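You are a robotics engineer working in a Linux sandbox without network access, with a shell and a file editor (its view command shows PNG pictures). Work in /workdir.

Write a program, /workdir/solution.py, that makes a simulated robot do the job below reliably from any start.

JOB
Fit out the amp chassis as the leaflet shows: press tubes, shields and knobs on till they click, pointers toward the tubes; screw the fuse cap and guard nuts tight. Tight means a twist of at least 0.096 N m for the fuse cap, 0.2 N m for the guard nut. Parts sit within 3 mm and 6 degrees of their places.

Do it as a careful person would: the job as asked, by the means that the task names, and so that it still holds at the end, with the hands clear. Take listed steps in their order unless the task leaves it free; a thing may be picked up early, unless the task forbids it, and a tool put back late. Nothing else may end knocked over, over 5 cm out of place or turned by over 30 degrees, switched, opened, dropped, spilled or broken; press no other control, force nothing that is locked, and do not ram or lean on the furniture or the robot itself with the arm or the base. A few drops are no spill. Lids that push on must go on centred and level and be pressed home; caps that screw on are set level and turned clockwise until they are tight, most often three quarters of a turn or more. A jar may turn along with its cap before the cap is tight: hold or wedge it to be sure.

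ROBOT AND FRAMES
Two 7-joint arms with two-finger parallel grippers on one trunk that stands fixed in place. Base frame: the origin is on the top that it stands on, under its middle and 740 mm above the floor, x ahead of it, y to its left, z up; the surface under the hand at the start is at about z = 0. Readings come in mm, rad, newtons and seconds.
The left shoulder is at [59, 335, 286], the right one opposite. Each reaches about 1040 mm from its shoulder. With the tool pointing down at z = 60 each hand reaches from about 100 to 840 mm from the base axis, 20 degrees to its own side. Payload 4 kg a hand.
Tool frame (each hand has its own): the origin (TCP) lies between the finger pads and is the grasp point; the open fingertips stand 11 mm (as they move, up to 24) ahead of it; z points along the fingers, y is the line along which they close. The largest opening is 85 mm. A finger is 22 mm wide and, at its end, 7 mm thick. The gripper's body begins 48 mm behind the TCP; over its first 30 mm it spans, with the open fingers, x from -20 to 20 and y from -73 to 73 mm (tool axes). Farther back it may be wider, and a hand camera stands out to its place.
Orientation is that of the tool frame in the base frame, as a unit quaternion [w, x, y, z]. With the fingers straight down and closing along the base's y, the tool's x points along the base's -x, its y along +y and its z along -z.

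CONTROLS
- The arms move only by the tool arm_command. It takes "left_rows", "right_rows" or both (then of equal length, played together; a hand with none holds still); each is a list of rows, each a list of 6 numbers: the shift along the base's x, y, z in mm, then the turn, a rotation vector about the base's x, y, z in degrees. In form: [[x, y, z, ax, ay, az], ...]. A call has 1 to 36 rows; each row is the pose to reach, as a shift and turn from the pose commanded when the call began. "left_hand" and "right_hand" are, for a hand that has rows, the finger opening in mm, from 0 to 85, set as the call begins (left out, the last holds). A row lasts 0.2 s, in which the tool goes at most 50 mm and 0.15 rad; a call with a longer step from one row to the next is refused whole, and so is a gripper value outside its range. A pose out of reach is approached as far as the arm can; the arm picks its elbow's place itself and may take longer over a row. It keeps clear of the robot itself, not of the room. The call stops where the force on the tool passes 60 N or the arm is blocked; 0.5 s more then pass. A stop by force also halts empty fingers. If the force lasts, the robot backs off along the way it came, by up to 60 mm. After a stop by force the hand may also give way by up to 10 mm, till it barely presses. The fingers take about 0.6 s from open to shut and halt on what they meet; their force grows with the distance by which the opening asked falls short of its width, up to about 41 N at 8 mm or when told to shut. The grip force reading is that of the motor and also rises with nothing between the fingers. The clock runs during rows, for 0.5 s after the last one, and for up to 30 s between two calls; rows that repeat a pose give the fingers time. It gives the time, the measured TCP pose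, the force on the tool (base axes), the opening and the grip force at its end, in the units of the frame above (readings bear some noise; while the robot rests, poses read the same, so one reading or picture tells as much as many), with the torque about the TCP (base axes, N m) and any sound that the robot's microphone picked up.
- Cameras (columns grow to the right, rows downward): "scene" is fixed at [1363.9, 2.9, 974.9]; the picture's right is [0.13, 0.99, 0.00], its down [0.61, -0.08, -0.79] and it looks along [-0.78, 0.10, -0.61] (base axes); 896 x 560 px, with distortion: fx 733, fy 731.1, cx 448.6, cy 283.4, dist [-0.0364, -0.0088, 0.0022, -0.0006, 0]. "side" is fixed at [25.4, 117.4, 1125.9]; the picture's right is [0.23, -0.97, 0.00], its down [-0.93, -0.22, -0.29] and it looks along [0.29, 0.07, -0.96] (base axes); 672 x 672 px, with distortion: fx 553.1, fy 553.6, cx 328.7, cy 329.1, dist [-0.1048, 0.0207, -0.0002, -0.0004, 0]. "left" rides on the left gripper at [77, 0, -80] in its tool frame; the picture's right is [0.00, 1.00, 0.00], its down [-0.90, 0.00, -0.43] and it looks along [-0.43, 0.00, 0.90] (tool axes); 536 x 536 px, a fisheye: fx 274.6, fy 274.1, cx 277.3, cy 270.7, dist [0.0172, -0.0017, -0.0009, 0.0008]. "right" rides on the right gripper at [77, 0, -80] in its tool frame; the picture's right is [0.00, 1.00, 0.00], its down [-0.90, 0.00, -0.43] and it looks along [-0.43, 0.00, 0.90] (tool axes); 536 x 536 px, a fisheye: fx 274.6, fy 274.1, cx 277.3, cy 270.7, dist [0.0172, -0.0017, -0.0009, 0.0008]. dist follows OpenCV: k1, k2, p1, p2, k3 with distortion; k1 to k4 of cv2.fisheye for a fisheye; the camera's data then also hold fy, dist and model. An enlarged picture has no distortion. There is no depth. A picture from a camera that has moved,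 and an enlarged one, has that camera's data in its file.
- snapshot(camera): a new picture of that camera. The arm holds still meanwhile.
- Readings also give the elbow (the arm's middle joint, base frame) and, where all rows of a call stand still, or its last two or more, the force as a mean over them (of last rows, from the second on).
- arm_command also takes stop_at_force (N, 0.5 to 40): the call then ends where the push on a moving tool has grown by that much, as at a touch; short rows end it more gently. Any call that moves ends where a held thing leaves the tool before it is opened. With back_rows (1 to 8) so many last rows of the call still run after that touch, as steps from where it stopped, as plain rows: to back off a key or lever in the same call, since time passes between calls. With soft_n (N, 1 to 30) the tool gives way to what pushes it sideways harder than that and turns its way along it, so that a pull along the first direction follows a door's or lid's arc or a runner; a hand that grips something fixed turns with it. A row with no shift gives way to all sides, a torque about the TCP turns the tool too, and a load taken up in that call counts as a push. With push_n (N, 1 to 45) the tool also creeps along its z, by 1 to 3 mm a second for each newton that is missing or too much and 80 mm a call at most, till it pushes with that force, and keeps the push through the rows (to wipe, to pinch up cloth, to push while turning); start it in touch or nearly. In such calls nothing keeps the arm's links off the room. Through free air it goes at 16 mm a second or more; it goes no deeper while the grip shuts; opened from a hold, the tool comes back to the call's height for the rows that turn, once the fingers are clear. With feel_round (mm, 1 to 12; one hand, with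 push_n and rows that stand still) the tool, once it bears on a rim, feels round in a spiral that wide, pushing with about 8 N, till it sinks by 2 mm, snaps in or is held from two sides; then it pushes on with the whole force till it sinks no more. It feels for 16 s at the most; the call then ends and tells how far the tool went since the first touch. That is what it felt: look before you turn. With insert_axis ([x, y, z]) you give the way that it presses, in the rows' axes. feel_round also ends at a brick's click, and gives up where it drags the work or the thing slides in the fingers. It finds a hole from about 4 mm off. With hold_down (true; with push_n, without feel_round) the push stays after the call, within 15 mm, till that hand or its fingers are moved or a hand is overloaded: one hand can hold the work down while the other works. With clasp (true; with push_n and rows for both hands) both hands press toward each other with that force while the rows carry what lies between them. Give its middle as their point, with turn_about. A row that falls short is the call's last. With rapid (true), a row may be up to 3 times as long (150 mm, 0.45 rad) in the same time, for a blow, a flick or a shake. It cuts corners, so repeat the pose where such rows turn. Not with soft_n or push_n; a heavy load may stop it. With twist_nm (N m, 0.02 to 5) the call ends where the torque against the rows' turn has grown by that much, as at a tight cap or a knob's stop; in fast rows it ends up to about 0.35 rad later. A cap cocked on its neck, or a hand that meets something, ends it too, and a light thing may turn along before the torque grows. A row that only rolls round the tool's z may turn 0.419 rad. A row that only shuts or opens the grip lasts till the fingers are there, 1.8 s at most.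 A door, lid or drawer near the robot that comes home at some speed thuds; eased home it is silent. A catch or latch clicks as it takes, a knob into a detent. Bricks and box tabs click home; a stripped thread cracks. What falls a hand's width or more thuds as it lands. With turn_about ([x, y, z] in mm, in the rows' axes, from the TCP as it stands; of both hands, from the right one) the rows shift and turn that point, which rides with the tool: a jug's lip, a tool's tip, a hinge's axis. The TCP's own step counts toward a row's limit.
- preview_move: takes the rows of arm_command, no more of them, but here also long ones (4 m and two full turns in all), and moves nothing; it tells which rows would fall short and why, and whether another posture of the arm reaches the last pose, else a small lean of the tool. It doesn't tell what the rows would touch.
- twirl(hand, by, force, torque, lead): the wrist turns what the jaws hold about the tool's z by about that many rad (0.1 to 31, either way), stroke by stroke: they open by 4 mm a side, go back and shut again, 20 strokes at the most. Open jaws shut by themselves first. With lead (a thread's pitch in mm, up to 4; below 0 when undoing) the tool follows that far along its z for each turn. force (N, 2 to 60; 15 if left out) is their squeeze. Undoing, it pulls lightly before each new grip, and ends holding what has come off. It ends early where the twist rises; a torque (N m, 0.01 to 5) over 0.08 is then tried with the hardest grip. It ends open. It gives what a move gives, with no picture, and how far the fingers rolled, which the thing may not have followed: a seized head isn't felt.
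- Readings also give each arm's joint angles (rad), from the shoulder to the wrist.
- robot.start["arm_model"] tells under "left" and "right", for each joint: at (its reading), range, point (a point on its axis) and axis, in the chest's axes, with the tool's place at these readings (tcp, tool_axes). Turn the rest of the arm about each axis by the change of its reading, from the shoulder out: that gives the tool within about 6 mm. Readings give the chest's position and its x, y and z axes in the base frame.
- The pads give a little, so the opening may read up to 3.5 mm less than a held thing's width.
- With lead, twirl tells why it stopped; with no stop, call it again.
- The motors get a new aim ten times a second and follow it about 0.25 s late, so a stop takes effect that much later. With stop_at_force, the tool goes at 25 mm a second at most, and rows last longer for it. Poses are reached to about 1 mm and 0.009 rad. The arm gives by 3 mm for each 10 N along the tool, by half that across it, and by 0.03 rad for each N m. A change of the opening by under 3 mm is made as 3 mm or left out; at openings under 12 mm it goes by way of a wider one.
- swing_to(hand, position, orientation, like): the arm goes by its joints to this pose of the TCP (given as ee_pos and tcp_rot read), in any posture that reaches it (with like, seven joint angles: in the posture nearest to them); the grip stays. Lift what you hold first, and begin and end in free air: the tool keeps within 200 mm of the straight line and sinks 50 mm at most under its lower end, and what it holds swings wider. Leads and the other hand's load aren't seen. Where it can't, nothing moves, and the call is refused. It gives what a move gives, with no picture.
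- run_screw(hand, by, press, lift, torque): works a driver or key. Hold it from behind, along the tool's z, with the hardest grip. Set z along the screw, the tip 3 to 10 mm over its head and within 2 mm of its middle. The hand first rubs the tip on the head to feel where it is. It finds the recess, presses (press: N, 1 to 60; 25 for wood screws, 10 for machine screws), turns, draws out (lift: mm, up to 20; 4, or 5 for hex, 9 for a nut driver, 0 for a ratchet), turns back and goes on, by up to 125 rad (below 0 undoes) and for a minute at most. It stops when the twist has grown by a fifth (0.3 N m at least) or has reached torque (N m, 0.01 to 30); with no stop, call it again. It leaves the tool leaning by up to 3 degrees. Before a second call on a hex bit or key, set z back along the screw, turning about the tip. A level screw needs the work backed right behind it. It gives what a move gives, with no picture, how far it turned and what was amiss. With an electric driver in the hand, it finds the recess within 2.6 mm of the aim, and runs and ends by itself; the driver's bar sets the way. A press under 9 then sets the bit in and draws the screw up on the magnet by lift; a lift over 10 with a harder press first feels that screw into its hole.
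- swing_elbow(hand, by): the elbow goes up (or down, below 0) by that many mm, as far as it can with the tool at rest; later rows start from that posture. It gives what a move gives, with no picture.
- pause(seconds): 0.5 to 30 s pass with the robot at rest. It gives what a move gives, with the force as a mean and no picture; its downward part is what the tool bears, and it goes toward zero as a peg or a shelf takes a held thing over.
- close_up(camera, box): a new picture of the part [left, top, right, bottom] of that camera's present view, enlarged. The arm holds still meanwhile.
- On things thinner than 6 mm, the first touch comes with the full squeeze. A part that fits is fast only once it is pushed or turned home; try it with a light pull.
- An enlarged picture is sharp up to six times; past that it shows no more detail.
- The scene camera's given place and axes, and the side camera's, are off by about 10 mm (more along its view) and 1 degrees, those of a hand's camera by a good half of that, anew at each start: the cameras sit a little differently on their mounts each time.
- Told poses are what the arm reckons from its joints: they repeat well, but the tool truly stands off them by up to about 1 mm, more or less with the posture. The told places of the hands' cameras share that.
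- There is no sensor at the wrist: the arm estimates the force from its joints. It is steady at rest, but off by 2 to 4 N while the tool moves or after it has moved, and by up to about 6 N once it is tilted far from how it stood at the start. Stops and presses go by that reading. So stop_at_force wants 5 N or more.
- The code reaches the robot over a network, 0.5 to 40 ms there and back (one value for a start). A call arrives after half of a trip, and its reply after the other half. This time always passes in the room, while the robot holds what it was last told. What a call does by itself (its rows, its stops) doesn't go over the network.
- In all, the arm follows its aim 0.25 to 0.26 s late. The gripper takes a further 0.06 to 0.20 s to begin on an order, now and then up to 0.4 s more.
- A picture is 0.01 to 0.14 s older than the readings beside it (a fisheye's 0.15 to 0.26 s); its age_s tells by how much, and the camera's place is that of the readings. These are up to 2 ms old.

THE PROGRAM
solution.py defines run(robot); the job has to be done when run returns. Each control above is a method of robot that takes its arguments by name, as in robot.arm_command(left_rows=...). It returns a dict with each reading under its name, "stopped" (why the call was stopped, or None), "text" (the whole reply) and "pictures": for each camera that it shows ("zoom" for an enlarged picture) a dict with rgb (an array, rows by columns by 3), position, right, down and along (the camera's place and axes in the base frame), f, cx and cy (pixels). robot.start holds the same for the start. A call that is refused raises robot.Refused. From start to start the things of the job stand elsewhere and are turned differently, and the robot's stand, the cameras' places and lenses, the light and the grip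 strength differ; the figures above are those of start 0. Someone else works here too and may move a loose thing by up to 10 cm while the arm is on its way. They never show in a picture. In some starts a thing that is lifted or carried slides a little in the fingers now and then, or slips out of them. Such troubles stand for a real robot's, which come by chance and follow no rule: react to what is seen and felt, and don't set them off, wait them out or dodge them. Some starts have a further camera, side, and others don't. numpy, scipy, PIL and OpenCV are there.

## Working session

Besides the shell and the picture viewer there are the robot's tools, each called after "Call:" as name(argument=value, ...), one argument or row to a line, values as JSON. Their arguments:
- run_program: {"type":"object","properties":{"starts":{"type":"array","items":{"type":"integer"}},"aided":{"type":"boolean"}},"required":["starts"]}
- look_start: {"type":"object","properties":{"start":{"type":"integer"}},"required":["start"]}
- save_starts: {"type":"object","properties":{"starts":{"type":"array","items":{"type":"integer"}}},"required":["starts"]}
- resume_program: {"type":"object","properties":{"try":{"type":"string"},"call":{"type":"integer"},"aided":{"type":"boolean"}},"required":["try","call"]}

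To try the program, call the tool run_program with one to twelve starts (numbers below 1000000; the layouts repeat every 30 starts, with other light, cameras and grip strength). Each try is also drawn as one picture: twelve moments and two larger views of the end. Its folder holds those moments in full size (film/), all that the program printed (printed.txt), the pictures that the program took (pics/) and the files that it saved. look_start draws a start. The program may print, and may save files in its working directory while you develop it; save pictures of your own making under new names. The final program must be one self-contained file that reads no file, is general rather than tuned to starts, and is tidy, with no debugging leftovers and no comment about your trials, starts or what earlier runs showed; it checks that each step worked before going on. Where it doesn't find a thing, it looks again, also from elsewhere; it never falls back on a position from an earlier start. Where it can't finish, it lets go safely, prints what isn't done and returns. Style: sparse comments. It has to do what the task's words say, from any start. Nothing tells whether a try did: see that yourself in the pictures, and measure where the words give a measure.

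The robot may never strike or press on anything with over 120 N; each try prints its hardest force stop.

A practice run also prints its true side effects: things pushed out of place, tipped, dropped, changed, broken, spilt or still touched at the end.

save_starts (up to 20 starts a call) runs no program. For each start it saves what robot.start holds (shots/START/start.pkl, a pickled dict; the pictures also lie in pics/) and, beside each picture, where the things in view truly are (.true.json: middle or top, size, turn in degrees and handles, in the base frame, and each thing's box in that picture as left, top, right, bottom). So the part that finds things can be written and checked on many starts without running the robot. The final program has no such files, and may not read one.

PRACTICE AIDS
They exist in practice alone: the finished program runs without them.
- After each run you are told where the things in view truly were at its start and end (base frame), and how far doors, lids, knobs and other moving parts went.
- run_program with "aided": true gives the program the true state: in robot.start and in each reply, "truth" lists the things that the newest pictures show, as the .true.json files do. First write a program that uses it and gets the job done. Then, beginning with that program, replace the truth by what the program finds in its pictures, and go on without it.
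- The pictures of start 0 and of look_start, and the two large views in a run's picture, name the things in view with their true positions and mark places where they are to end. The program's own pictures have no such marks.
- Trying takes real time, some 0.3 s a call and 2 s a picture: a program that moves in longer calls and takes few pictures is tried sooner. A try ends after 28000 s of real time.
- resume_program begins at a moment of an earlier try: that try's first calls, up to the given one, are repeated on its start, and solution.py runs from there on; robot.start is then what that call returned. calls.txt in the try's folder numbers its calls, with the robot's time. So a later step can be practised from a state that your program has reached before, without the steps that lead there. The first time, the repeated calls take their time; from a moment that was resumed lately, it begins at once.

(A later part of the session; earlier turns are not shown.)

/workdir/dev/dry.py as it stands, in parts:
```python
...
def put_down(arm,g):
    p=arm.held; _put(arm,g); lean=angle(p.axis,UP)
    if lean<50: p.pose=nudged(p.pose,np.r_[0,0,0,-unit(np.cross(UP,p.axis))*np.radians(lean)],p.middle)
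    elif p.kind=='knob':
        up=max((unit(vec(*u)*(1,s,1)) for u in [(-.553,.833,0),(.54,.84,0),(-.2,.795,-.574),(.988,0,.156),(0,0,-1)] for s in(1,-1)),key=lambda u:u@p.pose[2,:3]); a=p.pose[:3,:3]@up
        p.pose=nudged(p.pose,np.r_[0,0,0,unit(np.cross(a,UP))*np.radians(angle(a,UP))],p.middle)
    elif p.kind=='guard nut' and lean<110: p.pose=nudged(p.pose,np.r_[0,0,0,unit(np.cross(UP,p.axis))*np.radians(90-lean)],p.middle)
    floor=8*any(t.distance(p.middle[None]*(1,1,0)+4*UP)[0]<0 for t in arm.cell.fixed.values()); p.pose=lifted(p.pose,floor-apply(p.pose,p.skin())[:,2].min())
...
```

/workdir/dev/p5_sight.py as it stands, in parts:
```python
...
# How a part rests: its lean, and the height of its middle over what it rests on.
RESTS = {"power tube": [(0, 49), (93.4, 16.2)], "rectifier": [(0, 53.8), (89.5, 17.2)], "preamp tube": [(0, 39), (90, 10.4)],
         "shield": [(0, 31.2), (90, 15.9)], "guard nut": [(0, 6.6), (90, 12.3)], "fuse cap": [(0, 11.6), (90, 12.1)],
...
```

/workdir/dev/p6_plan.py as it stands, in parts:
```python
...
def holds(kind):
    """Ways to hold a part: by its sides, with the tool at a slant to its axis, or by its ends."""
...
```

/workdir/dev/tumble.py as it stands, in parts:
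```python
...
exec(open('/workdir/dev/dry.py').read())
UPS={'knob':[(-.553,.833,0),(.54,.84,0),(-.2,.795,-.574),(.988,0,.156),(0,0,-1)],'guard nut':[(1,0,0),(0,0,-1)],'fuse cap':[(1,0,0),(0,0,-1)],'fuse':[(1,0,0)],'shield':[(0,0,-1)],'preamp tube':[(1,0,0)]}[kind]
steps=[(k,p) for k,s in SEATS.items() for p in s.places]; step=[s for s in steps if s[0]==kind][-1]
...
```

```bash
cd /workdir/dev
(python3 dry.py $(seq 0 2 29) > /tmp/dry_a.txt 2>&1) & python3 dry.py $(seq 1 2 29) > /tmp/dry_b.txt 2>&1; wait; sort -n /tmp/dry_[ab].txt | sed 's/preamp tube/pre/g; s/power tube/pow/g; s/guard nut/nut/g' | grep -E '^(2|11|12|24|18) |!!|Error' | cut -c1-300; cat tumble.py | head -20
```

```text
2 robot 1516 cpu 40 PUSH pre 56; PUT pre t91>90 s90 w21; PUT pre t89>90 s90 w21; PUSH shield 18; PUT shield t90>90 s90 w62; PUT fuse cap t89>90 s105 w24; PUSH knob 33; PUT knob t0>0 s15 w32
11 robot 1161 cpu 33 PUT pre t113>90 s110 w21; PUSH pre 81; PUSH pre 108; PUT pre t91>90 s60 w21; PUT pre t90>90 s90 w21; PUT shield t90>90 s90 w32
12 robot 1379 cpu 39 PUSH shield 21; PUSH pre 33; PUSH pre 186; PUT pre t90>90 s90 w21; PUT shield t90>90 s90 w32; PUT shield t90>90 s110 w32; PUT fuse cap t90>90 s106 w24; PUT fuse cap t90>0 s90 w24
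18 robot 1413 cpu 43 PUSH pre 56; PUSH pre 111; PUT pre t90>90 s75 w21; PUSH pre 183; PUT shield t90>90 s90 w62; PUT shield t104>0 s60 w32; PUT knob t90>125 s90 w21; PUT knob t125>0 s109 w33
24 robot 1325 cpu 37 PUSH pre 111; PUT shield t90>90 s135 w32; PUT knob t0>0 s15 w32; PUSH knob 33; PUT knob t24>0 s15 w23
# dry run of tumbled small parts: tumble.py kind layouts...
import sys; kind=sys.argv[1]; lay=list(map(int,sys.argv[2:])); sys.argv=sys.argv[:1]
exec(open('/workdir/dev/dry.py').read())
UPS={'knob':[(-.553,.833,0),(.54,.84,0),(-.2,.795,-.574),(.988,0,.156),(0,0,-1)],'guard nut':[(1,0,0),(0,0,-1)],'fuse cap':[(1,0,0),(0,0,-1)],'fuse':[(1,0,0)],'shield':[(0,0,-1)],'preamp tube':[(1,0,0)]}[kind]
steps=[(k,p) for k,s in SEATS.items() for p in s.places]; step=[s for s in steps if s[0]==kind][-1]
for n in lay:
  for up in UPS:
    L=SC[RUNS[n]]; r=Fake(n); c=Cell(r); c.survey(); rng=np.random.default_rng(n+int(up[0]*100)+1000); c.done=steps[:steps.index(step)]; c.loose=[p for p in c.loose if list(SEATS).index(p.kind)>list(SEATS).index(kind)]; ev.clear(); t0=time.process_time()
    for _ in range(200):
        deck=rng.random()<.4; p=apply(c.chassis.pose,np.r_[rng.uniform(-100,100),rng.uniform(-200,200),DECK] if deck else np.r_[rng.uniform(-200,200),rng.uniform(-450,250),8*rng.integers(2)])
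        t=fit(Thing(kind,frame(p,turn(UP,rng.uniform(0,360))@axis_frame(UP,unit(vec(*up)))[:3,:3].T))); t.pose=lifted(t.pose,p[2]-apply(t.pose,t.skin())[:,2].min()); P=apply(t.pose,t.skin())
        if clearance(P[None],0,c.things)[0]>-.5 and clearance(P[None]-UP,0,c.things)[0]<0 and t.middle[0]>130: break
    c.loose.append(t); where=apply(inv(c.chassis.pose),t.middle)
    try: carry_out(c,step)
    except KeyError: pass
    except Exception: ev.append(traceback.format_exc()[-700:])
    _print(n,up,where,step in c.done,f"robot {r.now['t']:.0f} cpu {time.process_time()-t0:.0f}",'; '.join(k+(f' x{m}' if (m:=len(list(g)))>1 else '') for k,g in itertools.groupby(ev))[:330],flush=True)
```

```bash
cd /workdir; wc -l dev/p*.py; ls runs | tail -20
```

```text
   185 dev/p1_core.py
     6 dev/p2_cam.py
   171 dev/p3_world.py
   267 dev/p4_arm.py
   292 dev/p5_sight.py
   285 dev/p6_plan.py
   479 dev/p7_job.py
    66 dev/pack.py
    43 dev/packb.py
    82 dev/patch.py
    11 dev/picks.py
    22 dev/pk2.py
  1909 total
024_start403
024_start404
024_start406
024_start409
024_start78
024_start87
025_start600
025_start601
025_start602
025_start603
025_start604
025_start605
025_start606
025_start607
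025_start608
025_start609
025_start610
025_start618
026_start606
027_start606
```

```bash
cd /workdir/dev; cat p7_job.py
```

```text
# ---------------------------------------------------------------- the cell

FIXTURES = ("tube tray", "parts tray", "cable tray", "bin", "leaflet")
PATIENCE = 2500


class Cell:
    """The robot's readings and what is known of the things round it."""

    def __init__(self, robot):
        self.robot, self.now, self.clicked = robot, dict(robot.start), False
        self.fixed = {kind: Thing(kind, np.eye(4)) for kind in ("table", "room", "trunk", "unseen")}
        self.loose, self.done, self.rested, self.missed, self.rng = [], [], [], [], np.random.default_rng(0)
        self.lost, self.busy, self.failures, self.pushes = None, None, 0, 0
        self.arms = [Arm(self, name) for name in HANDS]

    def call(self, name, **arguments):
        try:
            reply = getattr(self.robot, name)(**arguments)
        except self.robot.Refused as refusal:
            raise Trouble(f"{name} was refused: {refusal}") from None
        self.now.update(reply)
        for sound in re.findall("snap|click|pop", " ".join(re.findall("heard:.*", reply["text"]))):
            self.clicked = sound != "pop"
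        return reply

    @property
    def chassis(self):
        return self.fixed["chassis"]

    def seated(self, kind, place):
        return Thing(kind, self.chassis.pose @ frame((*place, SEATS[kind].home)))

    @property
    def things(self):
        return [*self.fixed.values(), *self.loose, *(arm.column for arm in self.arms), *(self.seated(*step) for step in self.done)]

    def besides(self, part):
        return [thing for thing in self.things if thing is not part]

    def make_way(self, arm):
        self.busy = arm
        for other in self.arms:
            if other is not arm and norm(other.q - other.parked) > 0.15:
                other.travel(other.parked)

    def arm_near(self, point):
        return self.arms[int(point[1] < 0)]

    def survey(self):
        """Find the chassis, set both cameras true by it, and find everything else."""
        arms, views = sorted(self.arms, key=lambda arm: abs(arm.pose[1, 3])), []
        for _ in range(3):
            views += arms[0].look([(290, y, 50) for y in (-110, 0, 110)], 370, views, 180)
            chassis = find_flat("chassis", views)
            if chassis and fit(chassis, views, FLAT, reaches=(25, 18, 12, 8, 5), arm=arms[0]).sureness > 0.3:
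                break
        else:
            raise Trouble("the chassis is not to be seen")
        self.fixed["chassis"], views = chassis, []
        for arm in arms:
            self.calibrate(arm, arm is arms[0])
            views += self.sweep(arm)
        for kind in FIXTURES:
            if not self.locate(kind, views):
                views += [view for arm in arms for view in self.sweep(arm, views)]
                self.locate(kind, views)
        del self.fixed["unseen"]
        self.take_in(views)

    def locate(self, kind, views):
        """Find a fixture; whether the views bear it out well."""
        others = [self.fixed[other] for other in ("chassis", *FIXTURES) if other in self.fixed and other != kind]
        if fixture := find_flat(kind, views, 0, others):
            self.fixed[kind] = fit(fixture, views, FLAT, reaches=(20, 12, 8, 5, 4))
        return fixture and fixture.sureness > 0.08

    def calibrate(self, arm, first):
        targets = apply(self.chassis.pose, [(0, 90, 60), (-40, 0, 60), (20, 90, 60), (-50, -70, 60)] * 2)
        seen = Thing("chassis", self.chassis.pose)
        fit(seen, arm.look(targets, 250), FLAT, reaches=(22, 16, 12, 8, 5, 4, 3, 3), arm=arm)
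        if first:
            self.chassis.pose = seen.pose
        arm.shift += self.chassis.pose[:3, 3] - seen.pose[:3, 3]

    def sweep(self, arm, earlier=(), distance=380):
        x, y = self.chassis.pose[:2, 3]
        places = [(-150, 60), (20, 20), (150, 150), (160, 330), (120, 480), (0, 500), (-160, 470), (0, 330), (-170, 250), (0, 230)]
        places = np.array(places) + self.rng.normal(0, 60 * bool(self.failures), (len(places), 2))
        return arm.look([(max(x + a, 130), y + arm.side * b, 10) for a, b in places], distance, earlier, 180)

    def take_in(self, views, near=UP, radius=70):
        """Add what the views show to the loose parts, and forget what was known near a point."""
        seated, fixed, fresh = [self.seated(*step) for step in self.done], list(self.fixed.values()), []
        for part in sorted((p for kind in PARTS for p in find_parts(kind, views, fixed)), key=lambda part: -part.sureness):
            if clearance(part.middle[None, None], 0, fixed)[0] > -2 and not any(same_place(part, t) for t in seated + fresh):
                fresh.append(part)
        kept = [part for part in self.loose if norm(part.middle - near) > radius]
        fresh = [part for part in fresh if not any(same_place(part, t) for t in kept)]
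        self.loose = kept + [part for part in fresh if borne(part, fixed + seated + kept + fresh)]

    def circle(self, point, distance):
        """Views of a point from three sides, and after failures from more."""
        return self.arm_near(point).look([point] * (3 + min(self.failures, 2)), distance)

    def inspect(self, point, distance):
        views = self.circle(point, distance)
        self.take_in(views, point, 70 * (len(views) > 1))

    def left(self, kind):
        return PARTS[kind] - sum(step[0] == kind for step in self.done)

    def likely(self, kind):
        """The loose parts of a kind, no more of them than there can be."""
        return sorted((part for part in self.loose if part.kind == kind), key=lambda part: -part.sureness)[:self.left(kind)]

    def seek(self, kind, near, wanted=1, sweeps=4):
        """Look about, first near a point, till so many loose parts of the kind are known."""
        arms, views = sorted(self.arms, key=lambda arm: arm is not self.arm_near(near)), []
        if len(self.likely(kind)) < wanted:
            self.inspect(near, 300)
        for distance, arm in list(itertools.product((380, 270), arms))[:sweeps]:
            if len(self.likely(kind)) < wanted:
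                views += self.sweep(arm, views, distance)
                self.take_in(views[-20:], near, 0)
        return self.likely(kind)

    def find(self, kind):
        """A loose part of the kind, seen from close by; the uppermost comes first."""
        where = self.chassis.middle
        for _ in range(4):
            if not (parts := self.seek(kind, where)):
                break
            guess = max(parts, key=lambda part: part.middle[2] + 30 * self.failures * self.rng.random())
            if part := self.closer(guess):
                return part
            where = guess.middle
        raise Trouble(f"no {kind} is to be found")

    def closer(self, part):
        self.inspect(part.middle, 300 if part.kind == "guard" else 200)
        least = max(SURE - 0.05 * (self.failures + (part.kind == "knob")), FAINT)
        seen = [p for p in self.loose if p.kind == part.kind and p.sureness > least and norm(p.middle - part.middle) < 50]
        return min(seen, key=lambda p: norm(p.middle - part.middle), default=None)

    def check_seat(self, home):
        """Look what lies about a seat, and follow the chassis if it has been moved; whether it has."""
        views, moved = self.circle(home.middle, 250), False
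        if len(views) > 1 and (seen := find_flat("chassis", views)):
            least = max(fit(self.chassis, views, reaches=()).sureness, 0.12)
            fit(seen, views, FLAT, reaches=(25, 18, 12, 8, 5, 4, 3))
            moved = seen.sureness > least and norm(apply(seen.pose @ inv(self.chassis.pose), home.middle) - home.middle) > 2
        if moved:
            self.chassis.pose = seen.pose
            seated = [self.seated(*step) for step in self.done]
            self.loose = [part for part in self.loose if not any(t.kind == part.kind and same_place(part, t) for t in seated)]
        self.take_in(views, home.middle, 0)
        return moved

    def in_seat(self, home):
        """The loose part, if any, that is in a seat or in the way to it."""
        skin = apply(home.pose, home.skin())
        gaps = {part: part.distance(skin).min() for kind in PARTS for part in self.likely(kind) if part.middle[2] > DECK}
        return min((part for part in gaps if gaps[part] < 15), key=gaps.get, default=None)

    def grasps(self, part, shaky=False):
        """After failures the order is shuffled; grasps come late where one has missed, and not at all where two have."""
        options = grasps(part, self.besides(part), shaky or self.failures > 1)
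        luck = {id(grasp.hold): self.rng.normal(0, 0.3 * min(self.failures, 3)) for grasp in options}
        misses = [sum(alike(grasp.tool, T) for T in self.missed) for grasp in options]
        costs = [grasp.cost + luck[id(grasp.hold)] + 4 * count for grasp, count in zip(options, misses)]
        return [options[k]._replace(cost=costs[k]) for k in np.argsort(costs) if misses[k] < 2]


def alike(A, B):
    return norm(A[:3, 3] - B[:3, 3]) < 12 and A[:3, 2] @ B[:3, 2] > 0.98 and abs(A[:3, 1] @ B[:3, 1]) > 0.9


def borne(part, things):
    """Whether something is near enough to a part to bear it."""
    return clearance(apply(part.pose, part.skin())[None], 0, [t for t in things if t is not part])[0] < 9


def same_place(a, b):
    if a.kind == b.kind == "guard":
        return True
    return min(a.distance(b.middle[None])[0], b.distance(a.middle[None])[0]) < 2


# ---------------------------------------------------------------- handling

def pick(cell, plan):
    arm, part, grasp, hold = plan.arm, plan.part, plan.grasp, plan.grasp.hold
    cell.make_way(arm)
    arm.grip(grasp.opening)
    arm.travel(picking(arm, grasp, arm.obstacles(part), plan.onward)[0])
    view = arm.picture(part.middle, {"guard": 180, **dict.fromkeys(SMALL, 80)}.get(part.kind, 130)).suited(part.kind)
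    seen = fit(Thing(part.kind, part.pose), [view], vec(0.3, 0.3, 0.01, 1e-4, 1e-4, 0.005), reaches=(5, 4, 3))
    if seen.sureness < FAINT and not cell.failures:
        raise Trouble(f"the {part.kind} is not where it was")
    tool = seen.pose @ inv(part.pose) @ grasp.tool if seen.sureness > SURE and norm(seen.middle - part.middle) < 6 else grasp.tool
    arm.line(backed(tool, 45))
    before = arm.read("force")
    # A fuse that lies flat is so thin that the pads have to touch the ground.
    for _ in range(2):
        if not arm.line(lifted(tool, -1.5 * (part.kind == "fuse" and part.axis[2] < 0.5)), step=3, stop_at_force=7):
            break
    if reached := norm(arm.pose[:3, 3] - tool[:3, 3]) < 2.5:
        arm.grip(hold.width - 10)
    if not reached or not max(-5, -hold.width / 2) < arm.width - hold.width < 3.5 or norm(arm.read("force") - before) > 12:
        cell.missed.append(tool)
        let_go(arm, grasp.opening)
        raise Trouble(f"the fingers missed the {part.kind}")
    cell.loose.remove(part)
    off, arm.held, arm.gripped = inv(arm.pose) @ tool, part, arm.width
    arm.in_hand = frame(off[:3, 3] * (1, 0, 1), turn(rotvec(off[:3, :3]) * (0, 1, 0))) @ hold.pose
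    if arm.line(lifted(arm.aim, 70), step=5, stop_at_force=40 if part.kind == "knob" else 25):
        let_go(arm, grasp.opening)
        raise Trouble(f"the {part.kind} does not come up")


def let_go(arm, opening=None):
    if arm.held:
        arm.held.pose = arm.load
        arm.cell.loose.append(arm.held)
    arm.held = None
    arm.grip(opening or arm.width + PLAY + 1)
    arm.line(backed(arm.aim, 60), step=10)


def bring(arm, goal):
    """Carry the held part to above the goal; the tool's pose at the goal."""
    _, tool, q = placing(arm, Hold(arm.in_hand, arm.gripped, 0, 0), goal, arm.obstacles(), 0.3)
    arm.travel(q)
    return tool


def put_down(arm, goal):
    tool = bring(arm, goal)
    arm.sink(lifted(tool, -hand_gap(tool[None], arm.width + PLAY, arm.cell.things)[0]))
    let_go(arm)


def push(cell, part, yielding=()):
    """Shove the part to where it can be grasped; whether there was a way."""
    if not (found := best_push(cell.arms, part, cell.besides(part), yielding, cell.pushes)):
        return False
    arm, q, start, stroke, rolls = found
    cell.pushes += 1
    cell.make_way(arm)
    arm.grip(0)
    arm.travel(q)
    arm.line(backed(start, 45))
    stopped = arm.line(lifted(start, -6 * rolls), step=3, stop_at_force=6)
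    if rolls:
        arm.line(shifted(arm.aim, stroke), step=3, push_n=5)
    elif not stopped:
        arm.line(shifted(start, stroke), step=4, stop_at_force=15)
    went = (arm.pose[:3, 3] - start[:3, 3]) * (1, 1, 0)
    part.pose = shifted(part.pose, went / (1 + rolls))
    arm.line(backed(shifted(arm.aim, -2 * (not rolls) * unit(stroke)), 60), step=10)
    if norm(went) < norm(stroke) / 2:
        raise Trouble(f"the {part.kind} does not give way")
    return True


def relocate(cell, part, goal=None, shaky=False):
    """Put the part somewhere else, best so that it can go on from there to the goal; whether there was a way."""
    things, options, ways = cell.besides(part), cell.grasps(part, shaky), []
    for rest in itertools.chain(rests(part, cell.arms, things), as_it_is(part, cell.arms, things)) if options else ():
        tried = any(norm(T - rest.poses[0]).max() < 0.5 for T in cell.rested)
        if not tried and (plan := best_plan(cell.arms, part, options, rest, things, 6)):
            ways.append((plan, rest))
            if goal is None or leads_on(cell, Thing(part.kind, rest.poses[0]), goal, things):
                del ways[:-1]
                break
    if ways:
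        plan, rest = ways[0]
        pick(cell, plan)
        cell.rested.append(rest.poses[0])
        put_down(plan.arm, rest)
    return bool(ways)


def make_room(cell, part, goal=None):
    """Move a part that cannot be taken as it lies, or else one of its neighbours."""
    if relocate(cell, part, goal) or push(cell, part) or relocate(cell, part, goal, True):
        return
    skin = apply(part.pose, part.skin())
    near = sorted((t for t in cell.loose if t is not part and t.distance(skin).min() < 70), key=lambda t: t.distance(skin).min())[:3]
    if any((seen := cell.closer(other)) and (relocate(cell, seen) or push(cell, seen)) for other in near):
        return
    if not any((seen := cell.closer(other)) and push(cell, seen, cell.loose) for other in [part, *near]):
        cell.missed.clear()
        raise Trouble("there is no way to take the next part")


def leads_on(cell, part, goal, things):
    if part.axis[2] < 0.5 and goal.slant < 60:
        goal = next(rest for rest in rests(part, cell.arms, things) if part.axis[2] > -0.9 or rest.poses[0, 2, 2] < 0.5)
    return best_plan(cell.arms, part, grasps(part, things), goal, things, 1)


def recover(cell):
    """After trouble, put down what a hand holds, and look for what has slipped out."""
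    for arm in cell.arms:
        if part := arm.held:
            arm.line(lifted(arm.aim, 30), step=10, stop_at_force=15)
            part.pose, hold = arm.load, Hold(arm.in_hand, arm.gripped, 0, 0)
            goals = itertools.chain(rests(part, cell.arms, cell.things), as_it_is(part, cell.arms, cell.things))
            if goal := next((goal for goal in goals if placing(arm, hold, goal, arm.obstacles())[0] < np.inf), None):
                put_down(arm, goal)
            else:
                arm.sink(lifted(arm.aim, -part.middle[2]))
                let_go(arm)
    if part := cell.lost:
        cell.lost = None
        cell.seek(part.kind, part.middle * (1, 1, 0) + 40 * UP, cell.left(part.kind), 1)


# ---------------------------------------------------------------- fitting

def insert(cell, arm, kind, goal):
    """Lower the held part into its seat; where it catches on the rim, feel round for the hole."""
    seat = SEATS[kind]
    rest = lifted(bring(arm, goal), seat.rest - seat.home)
    cell.clicked, caught = False, (seat.ledge - seat.rest) / 2
    depth = 6 if kind == "guard nut" else 3
    if (high := arm.sink(lifted(rest, -depth)) - depth) > caught:
        arm.through([arm.aim] * 3, push_n=10, feel_round=4, insert_axis=[0, 0, -1])
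        high = arm.sink(lifted(arm.aim, rest[2, 3] - depth - arm.aim[2, 3])) - depth
    # A nut that is upside down goes too deep.
    if flipped := kind == "guard nut" and high < -2.5:
        arm.in_hand = arm.in_hand @ frame((0, 0, 17), DOWN)
    if flipped or high > caught:
        arm.line(lifted(rest, goal.rise), step=5, stop_at_force=15)
        raise Trouble(f"the {kind} does not go into its seat")


def come_over(cell, part, goal, level, width):
    """Bring the better hand to above a part in its seat; the arm, and the tool's pose with the fingertips at a level on the part."""
    things, plans = cell.besides(part), []
    for arm, slant in itertools.product(cell.arms, (0, 9, -9)):
        hold = Hold(frame((0, 0, tip(width)), turn((0, 1, 0), slant)) @ frame((0, 0, level), DOWN), width, 0, 0)
        cost, tool, q = placing(arm, hold, goal, things + arm.other.aside, 0.5)
        plans.append((cost + abs(slant) / 3 + arm.misses + norm(arm.pose[:3, 3] - part.middle) / 300, arm, tool, q))
    _, arm, tool, q = min(plans, key=lambda plan: plan[0])
    cell.make_way(arm)
    arm.grip(width and width + PLAY + 1)
    arm.travel(q)
    return arm, tool


def press_on_top(cell, part, home):
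    arm, tool = come_over(cell, part, Goal(home.pose @ spins(15), 25), home.high[2] + 2, 0)
    arm.sink(lifted(tool, -4))
    arm.press(52)
    arm.line(backed(arm.aim, 60))
    if not cell.clicked:
        raise Trouble(f"the {part.kind} does not click")


def screw(cell, part, home, fresh):
    """Run the part down stroke by stroke, the last ones slowly, till the pads slip on it against a full twist."""
    seat, width = SEATS[part.kind], BANDS[part.kind][0][2]
    goal, opening, thread = Goal(home.pose @ spins(6), 35, screwed=True), width + PLAY + 1, 360 * (seat.rest - seat.home)
    arm, tool = come_over(cell, part, goal, 6.5, width)
    things, ends = arm.obstacles(part), []
    for way in (-5, 5):
        end, q = 3 * way, arm.kin.track(arm.q, tool)[0]
        while abs(end) < 75:
            q, reached = arm.kin.track(q, pose := goal.rolled(tool, end + way))
            if not (reached and arm.kin.spans(pose)) or arm.kin.slack(q) < 0.1 or hand_gap(pose[None], opening, things)[0] < 0.5:
                break
            end += way
        ends.append(end)

    def roll(start, end, step, jaws):
        arm.through([goal.rolled(tool, by) for by in np.linspace(start, end, int(abs(end - start) / step) + 2)[1:]], jaws)
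        return arm.read("ft_torque")[2]

    (back, forth), at, turned, twists = ends, 0, 0, []
    try:
        free = not arm.line(tool, step=4, stop_at_force=9)
        while free and turned < thread + 1080 and sum(twists[-3:]) < 3 * TIGHT:
            roll(at, back, 8, opening)
            slow = turned >= fresh * thread
            at = min(forth, back + 60) if slow else forth
            twist = roll(back, at, 2 if slow else 8, 0)
            turned, free = turned + at - back, abs(arm.width - width) < 4
            if slow:
                arm.grip(opening)
                twists.append(free * (twist - arm.read("ft_torque")[2]))
    finally:
        let_go(arm, opening)
    if sum(twists[-3:]) < 3 * TIGHT:
        raise Trouble(f"the {part.kind} does not get tight")


def sits(part, home):
    off = inv(home.pose) @ part.pose
    turned = part.kind == "knob" and abs(yaw_of(off)) > 5
    return norm(off[:2, 3]) < 3 and angle(off[:3, 2], UP) < 9 and -4 < off[2, 3] < 10 and not turned


def check_pointer(cell, part, home):
    """A knob clicks on whichever way it points."""
    views = [view.suited("knob") for view in cell.circle(home.middle, 200)]
    guesses = [Thing("knob", T) for T in home.pose @ spins(30) if len(views) > 1]
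    seen = max((fit(guess, views, vec(1, 1, 1, 0.01, 0.01, 1)) for guess in guesses), key=lambda guess: guess.sureness, default=None)
    if seen and seen.sureness > SURE and not sits(seen, home):
        part.pose = seen.pose
        raise Trouble("the knob points the wrong way")


def install(cell, kind, place):
    """One attempt at a step: it ends with the step done, with a part moved to a better place, or in trouble."""
    if cell.failures:
        cell.check_seat(cell.seated(kind, place))
    seat, home = SEATS[kind], cell.seated(kind, place)
    goal, part = Goal(home.pose @ symmetries(kind), seat.over - seat.home, seat.slant), cell.in_seat(home)
    cell.clicked = False
    if fresh := not (part and part.kind == kind and kind in THREADED + CLICKING and sits(part, home) and cell.failures % 2):
        part = part and cell.closer(part) or cell.find(kind)
        if part.kind != kind:
            return make_room(cell, part)
        if cell.failures % 4 == 3 and push(cell, part):
            raise Trouble(f"the {kind} had to be moved")
        if not (plan := best_plan(cell.arms, part, cell.grasps(part), goal, cell.besides(part))):
            return make_room(cell, part, goal)
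        pick(cell, plan)
        insert(cell, plan.arm, kind, goal)
        if kind in CLICKING:
            plan.arm.press(28)
        let_go(plan.arm)
    if kind in THREADED:
        screw(cell, part, home, fresh)
    if kind in CLICKING and not cell.clicked:
        press_on_top(cell, part, home)
    if kind == "knob":
        check_pointer(cell, part, home)
    if kind not in THREADED + CLICKING and cell.check_seat(home):
        raise Trouble("the chassis has been moved")
    cell.loose.remove(part)
    cell.done.append((kind, place))


def carry_out(cell, step):
    """Attempt a step till it is done, within a limit of time."""
    start, cell.failures, cell.pushes, cell.rested, cell.missed = cell.now["t"], 0, 0, [], []
    for arm in cell.arms:
        arm.misses = 0
    for _ in range(24):
        if step in cell.done or cell.now["t"] > start + PATIENCE:
            break
        try:
            recover(cell)
            install(cell, *step)
        except Trouble as trouble:
            print(trouble)
            cell.failures += 1
            cell.busy.misses += 1
    return step in cell.done


def run(robot):
    cell = Cell(robot)
    steps = [(kind, place) for kind, seat in SEATS.items() for place in seat.places]
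    try:
        cell.survey()
        all(carry_out(cell, step) for step in steps)
        recover(cell)
        cell.make_way(None)
    except Trouble as trouble:
        print(trouble)
    missing = [kind for kind, place in steps if (kind, place) not in cell.done]
    print("Not done: " + ", ".join(missing) if missing else "All parts are fitted.")
```

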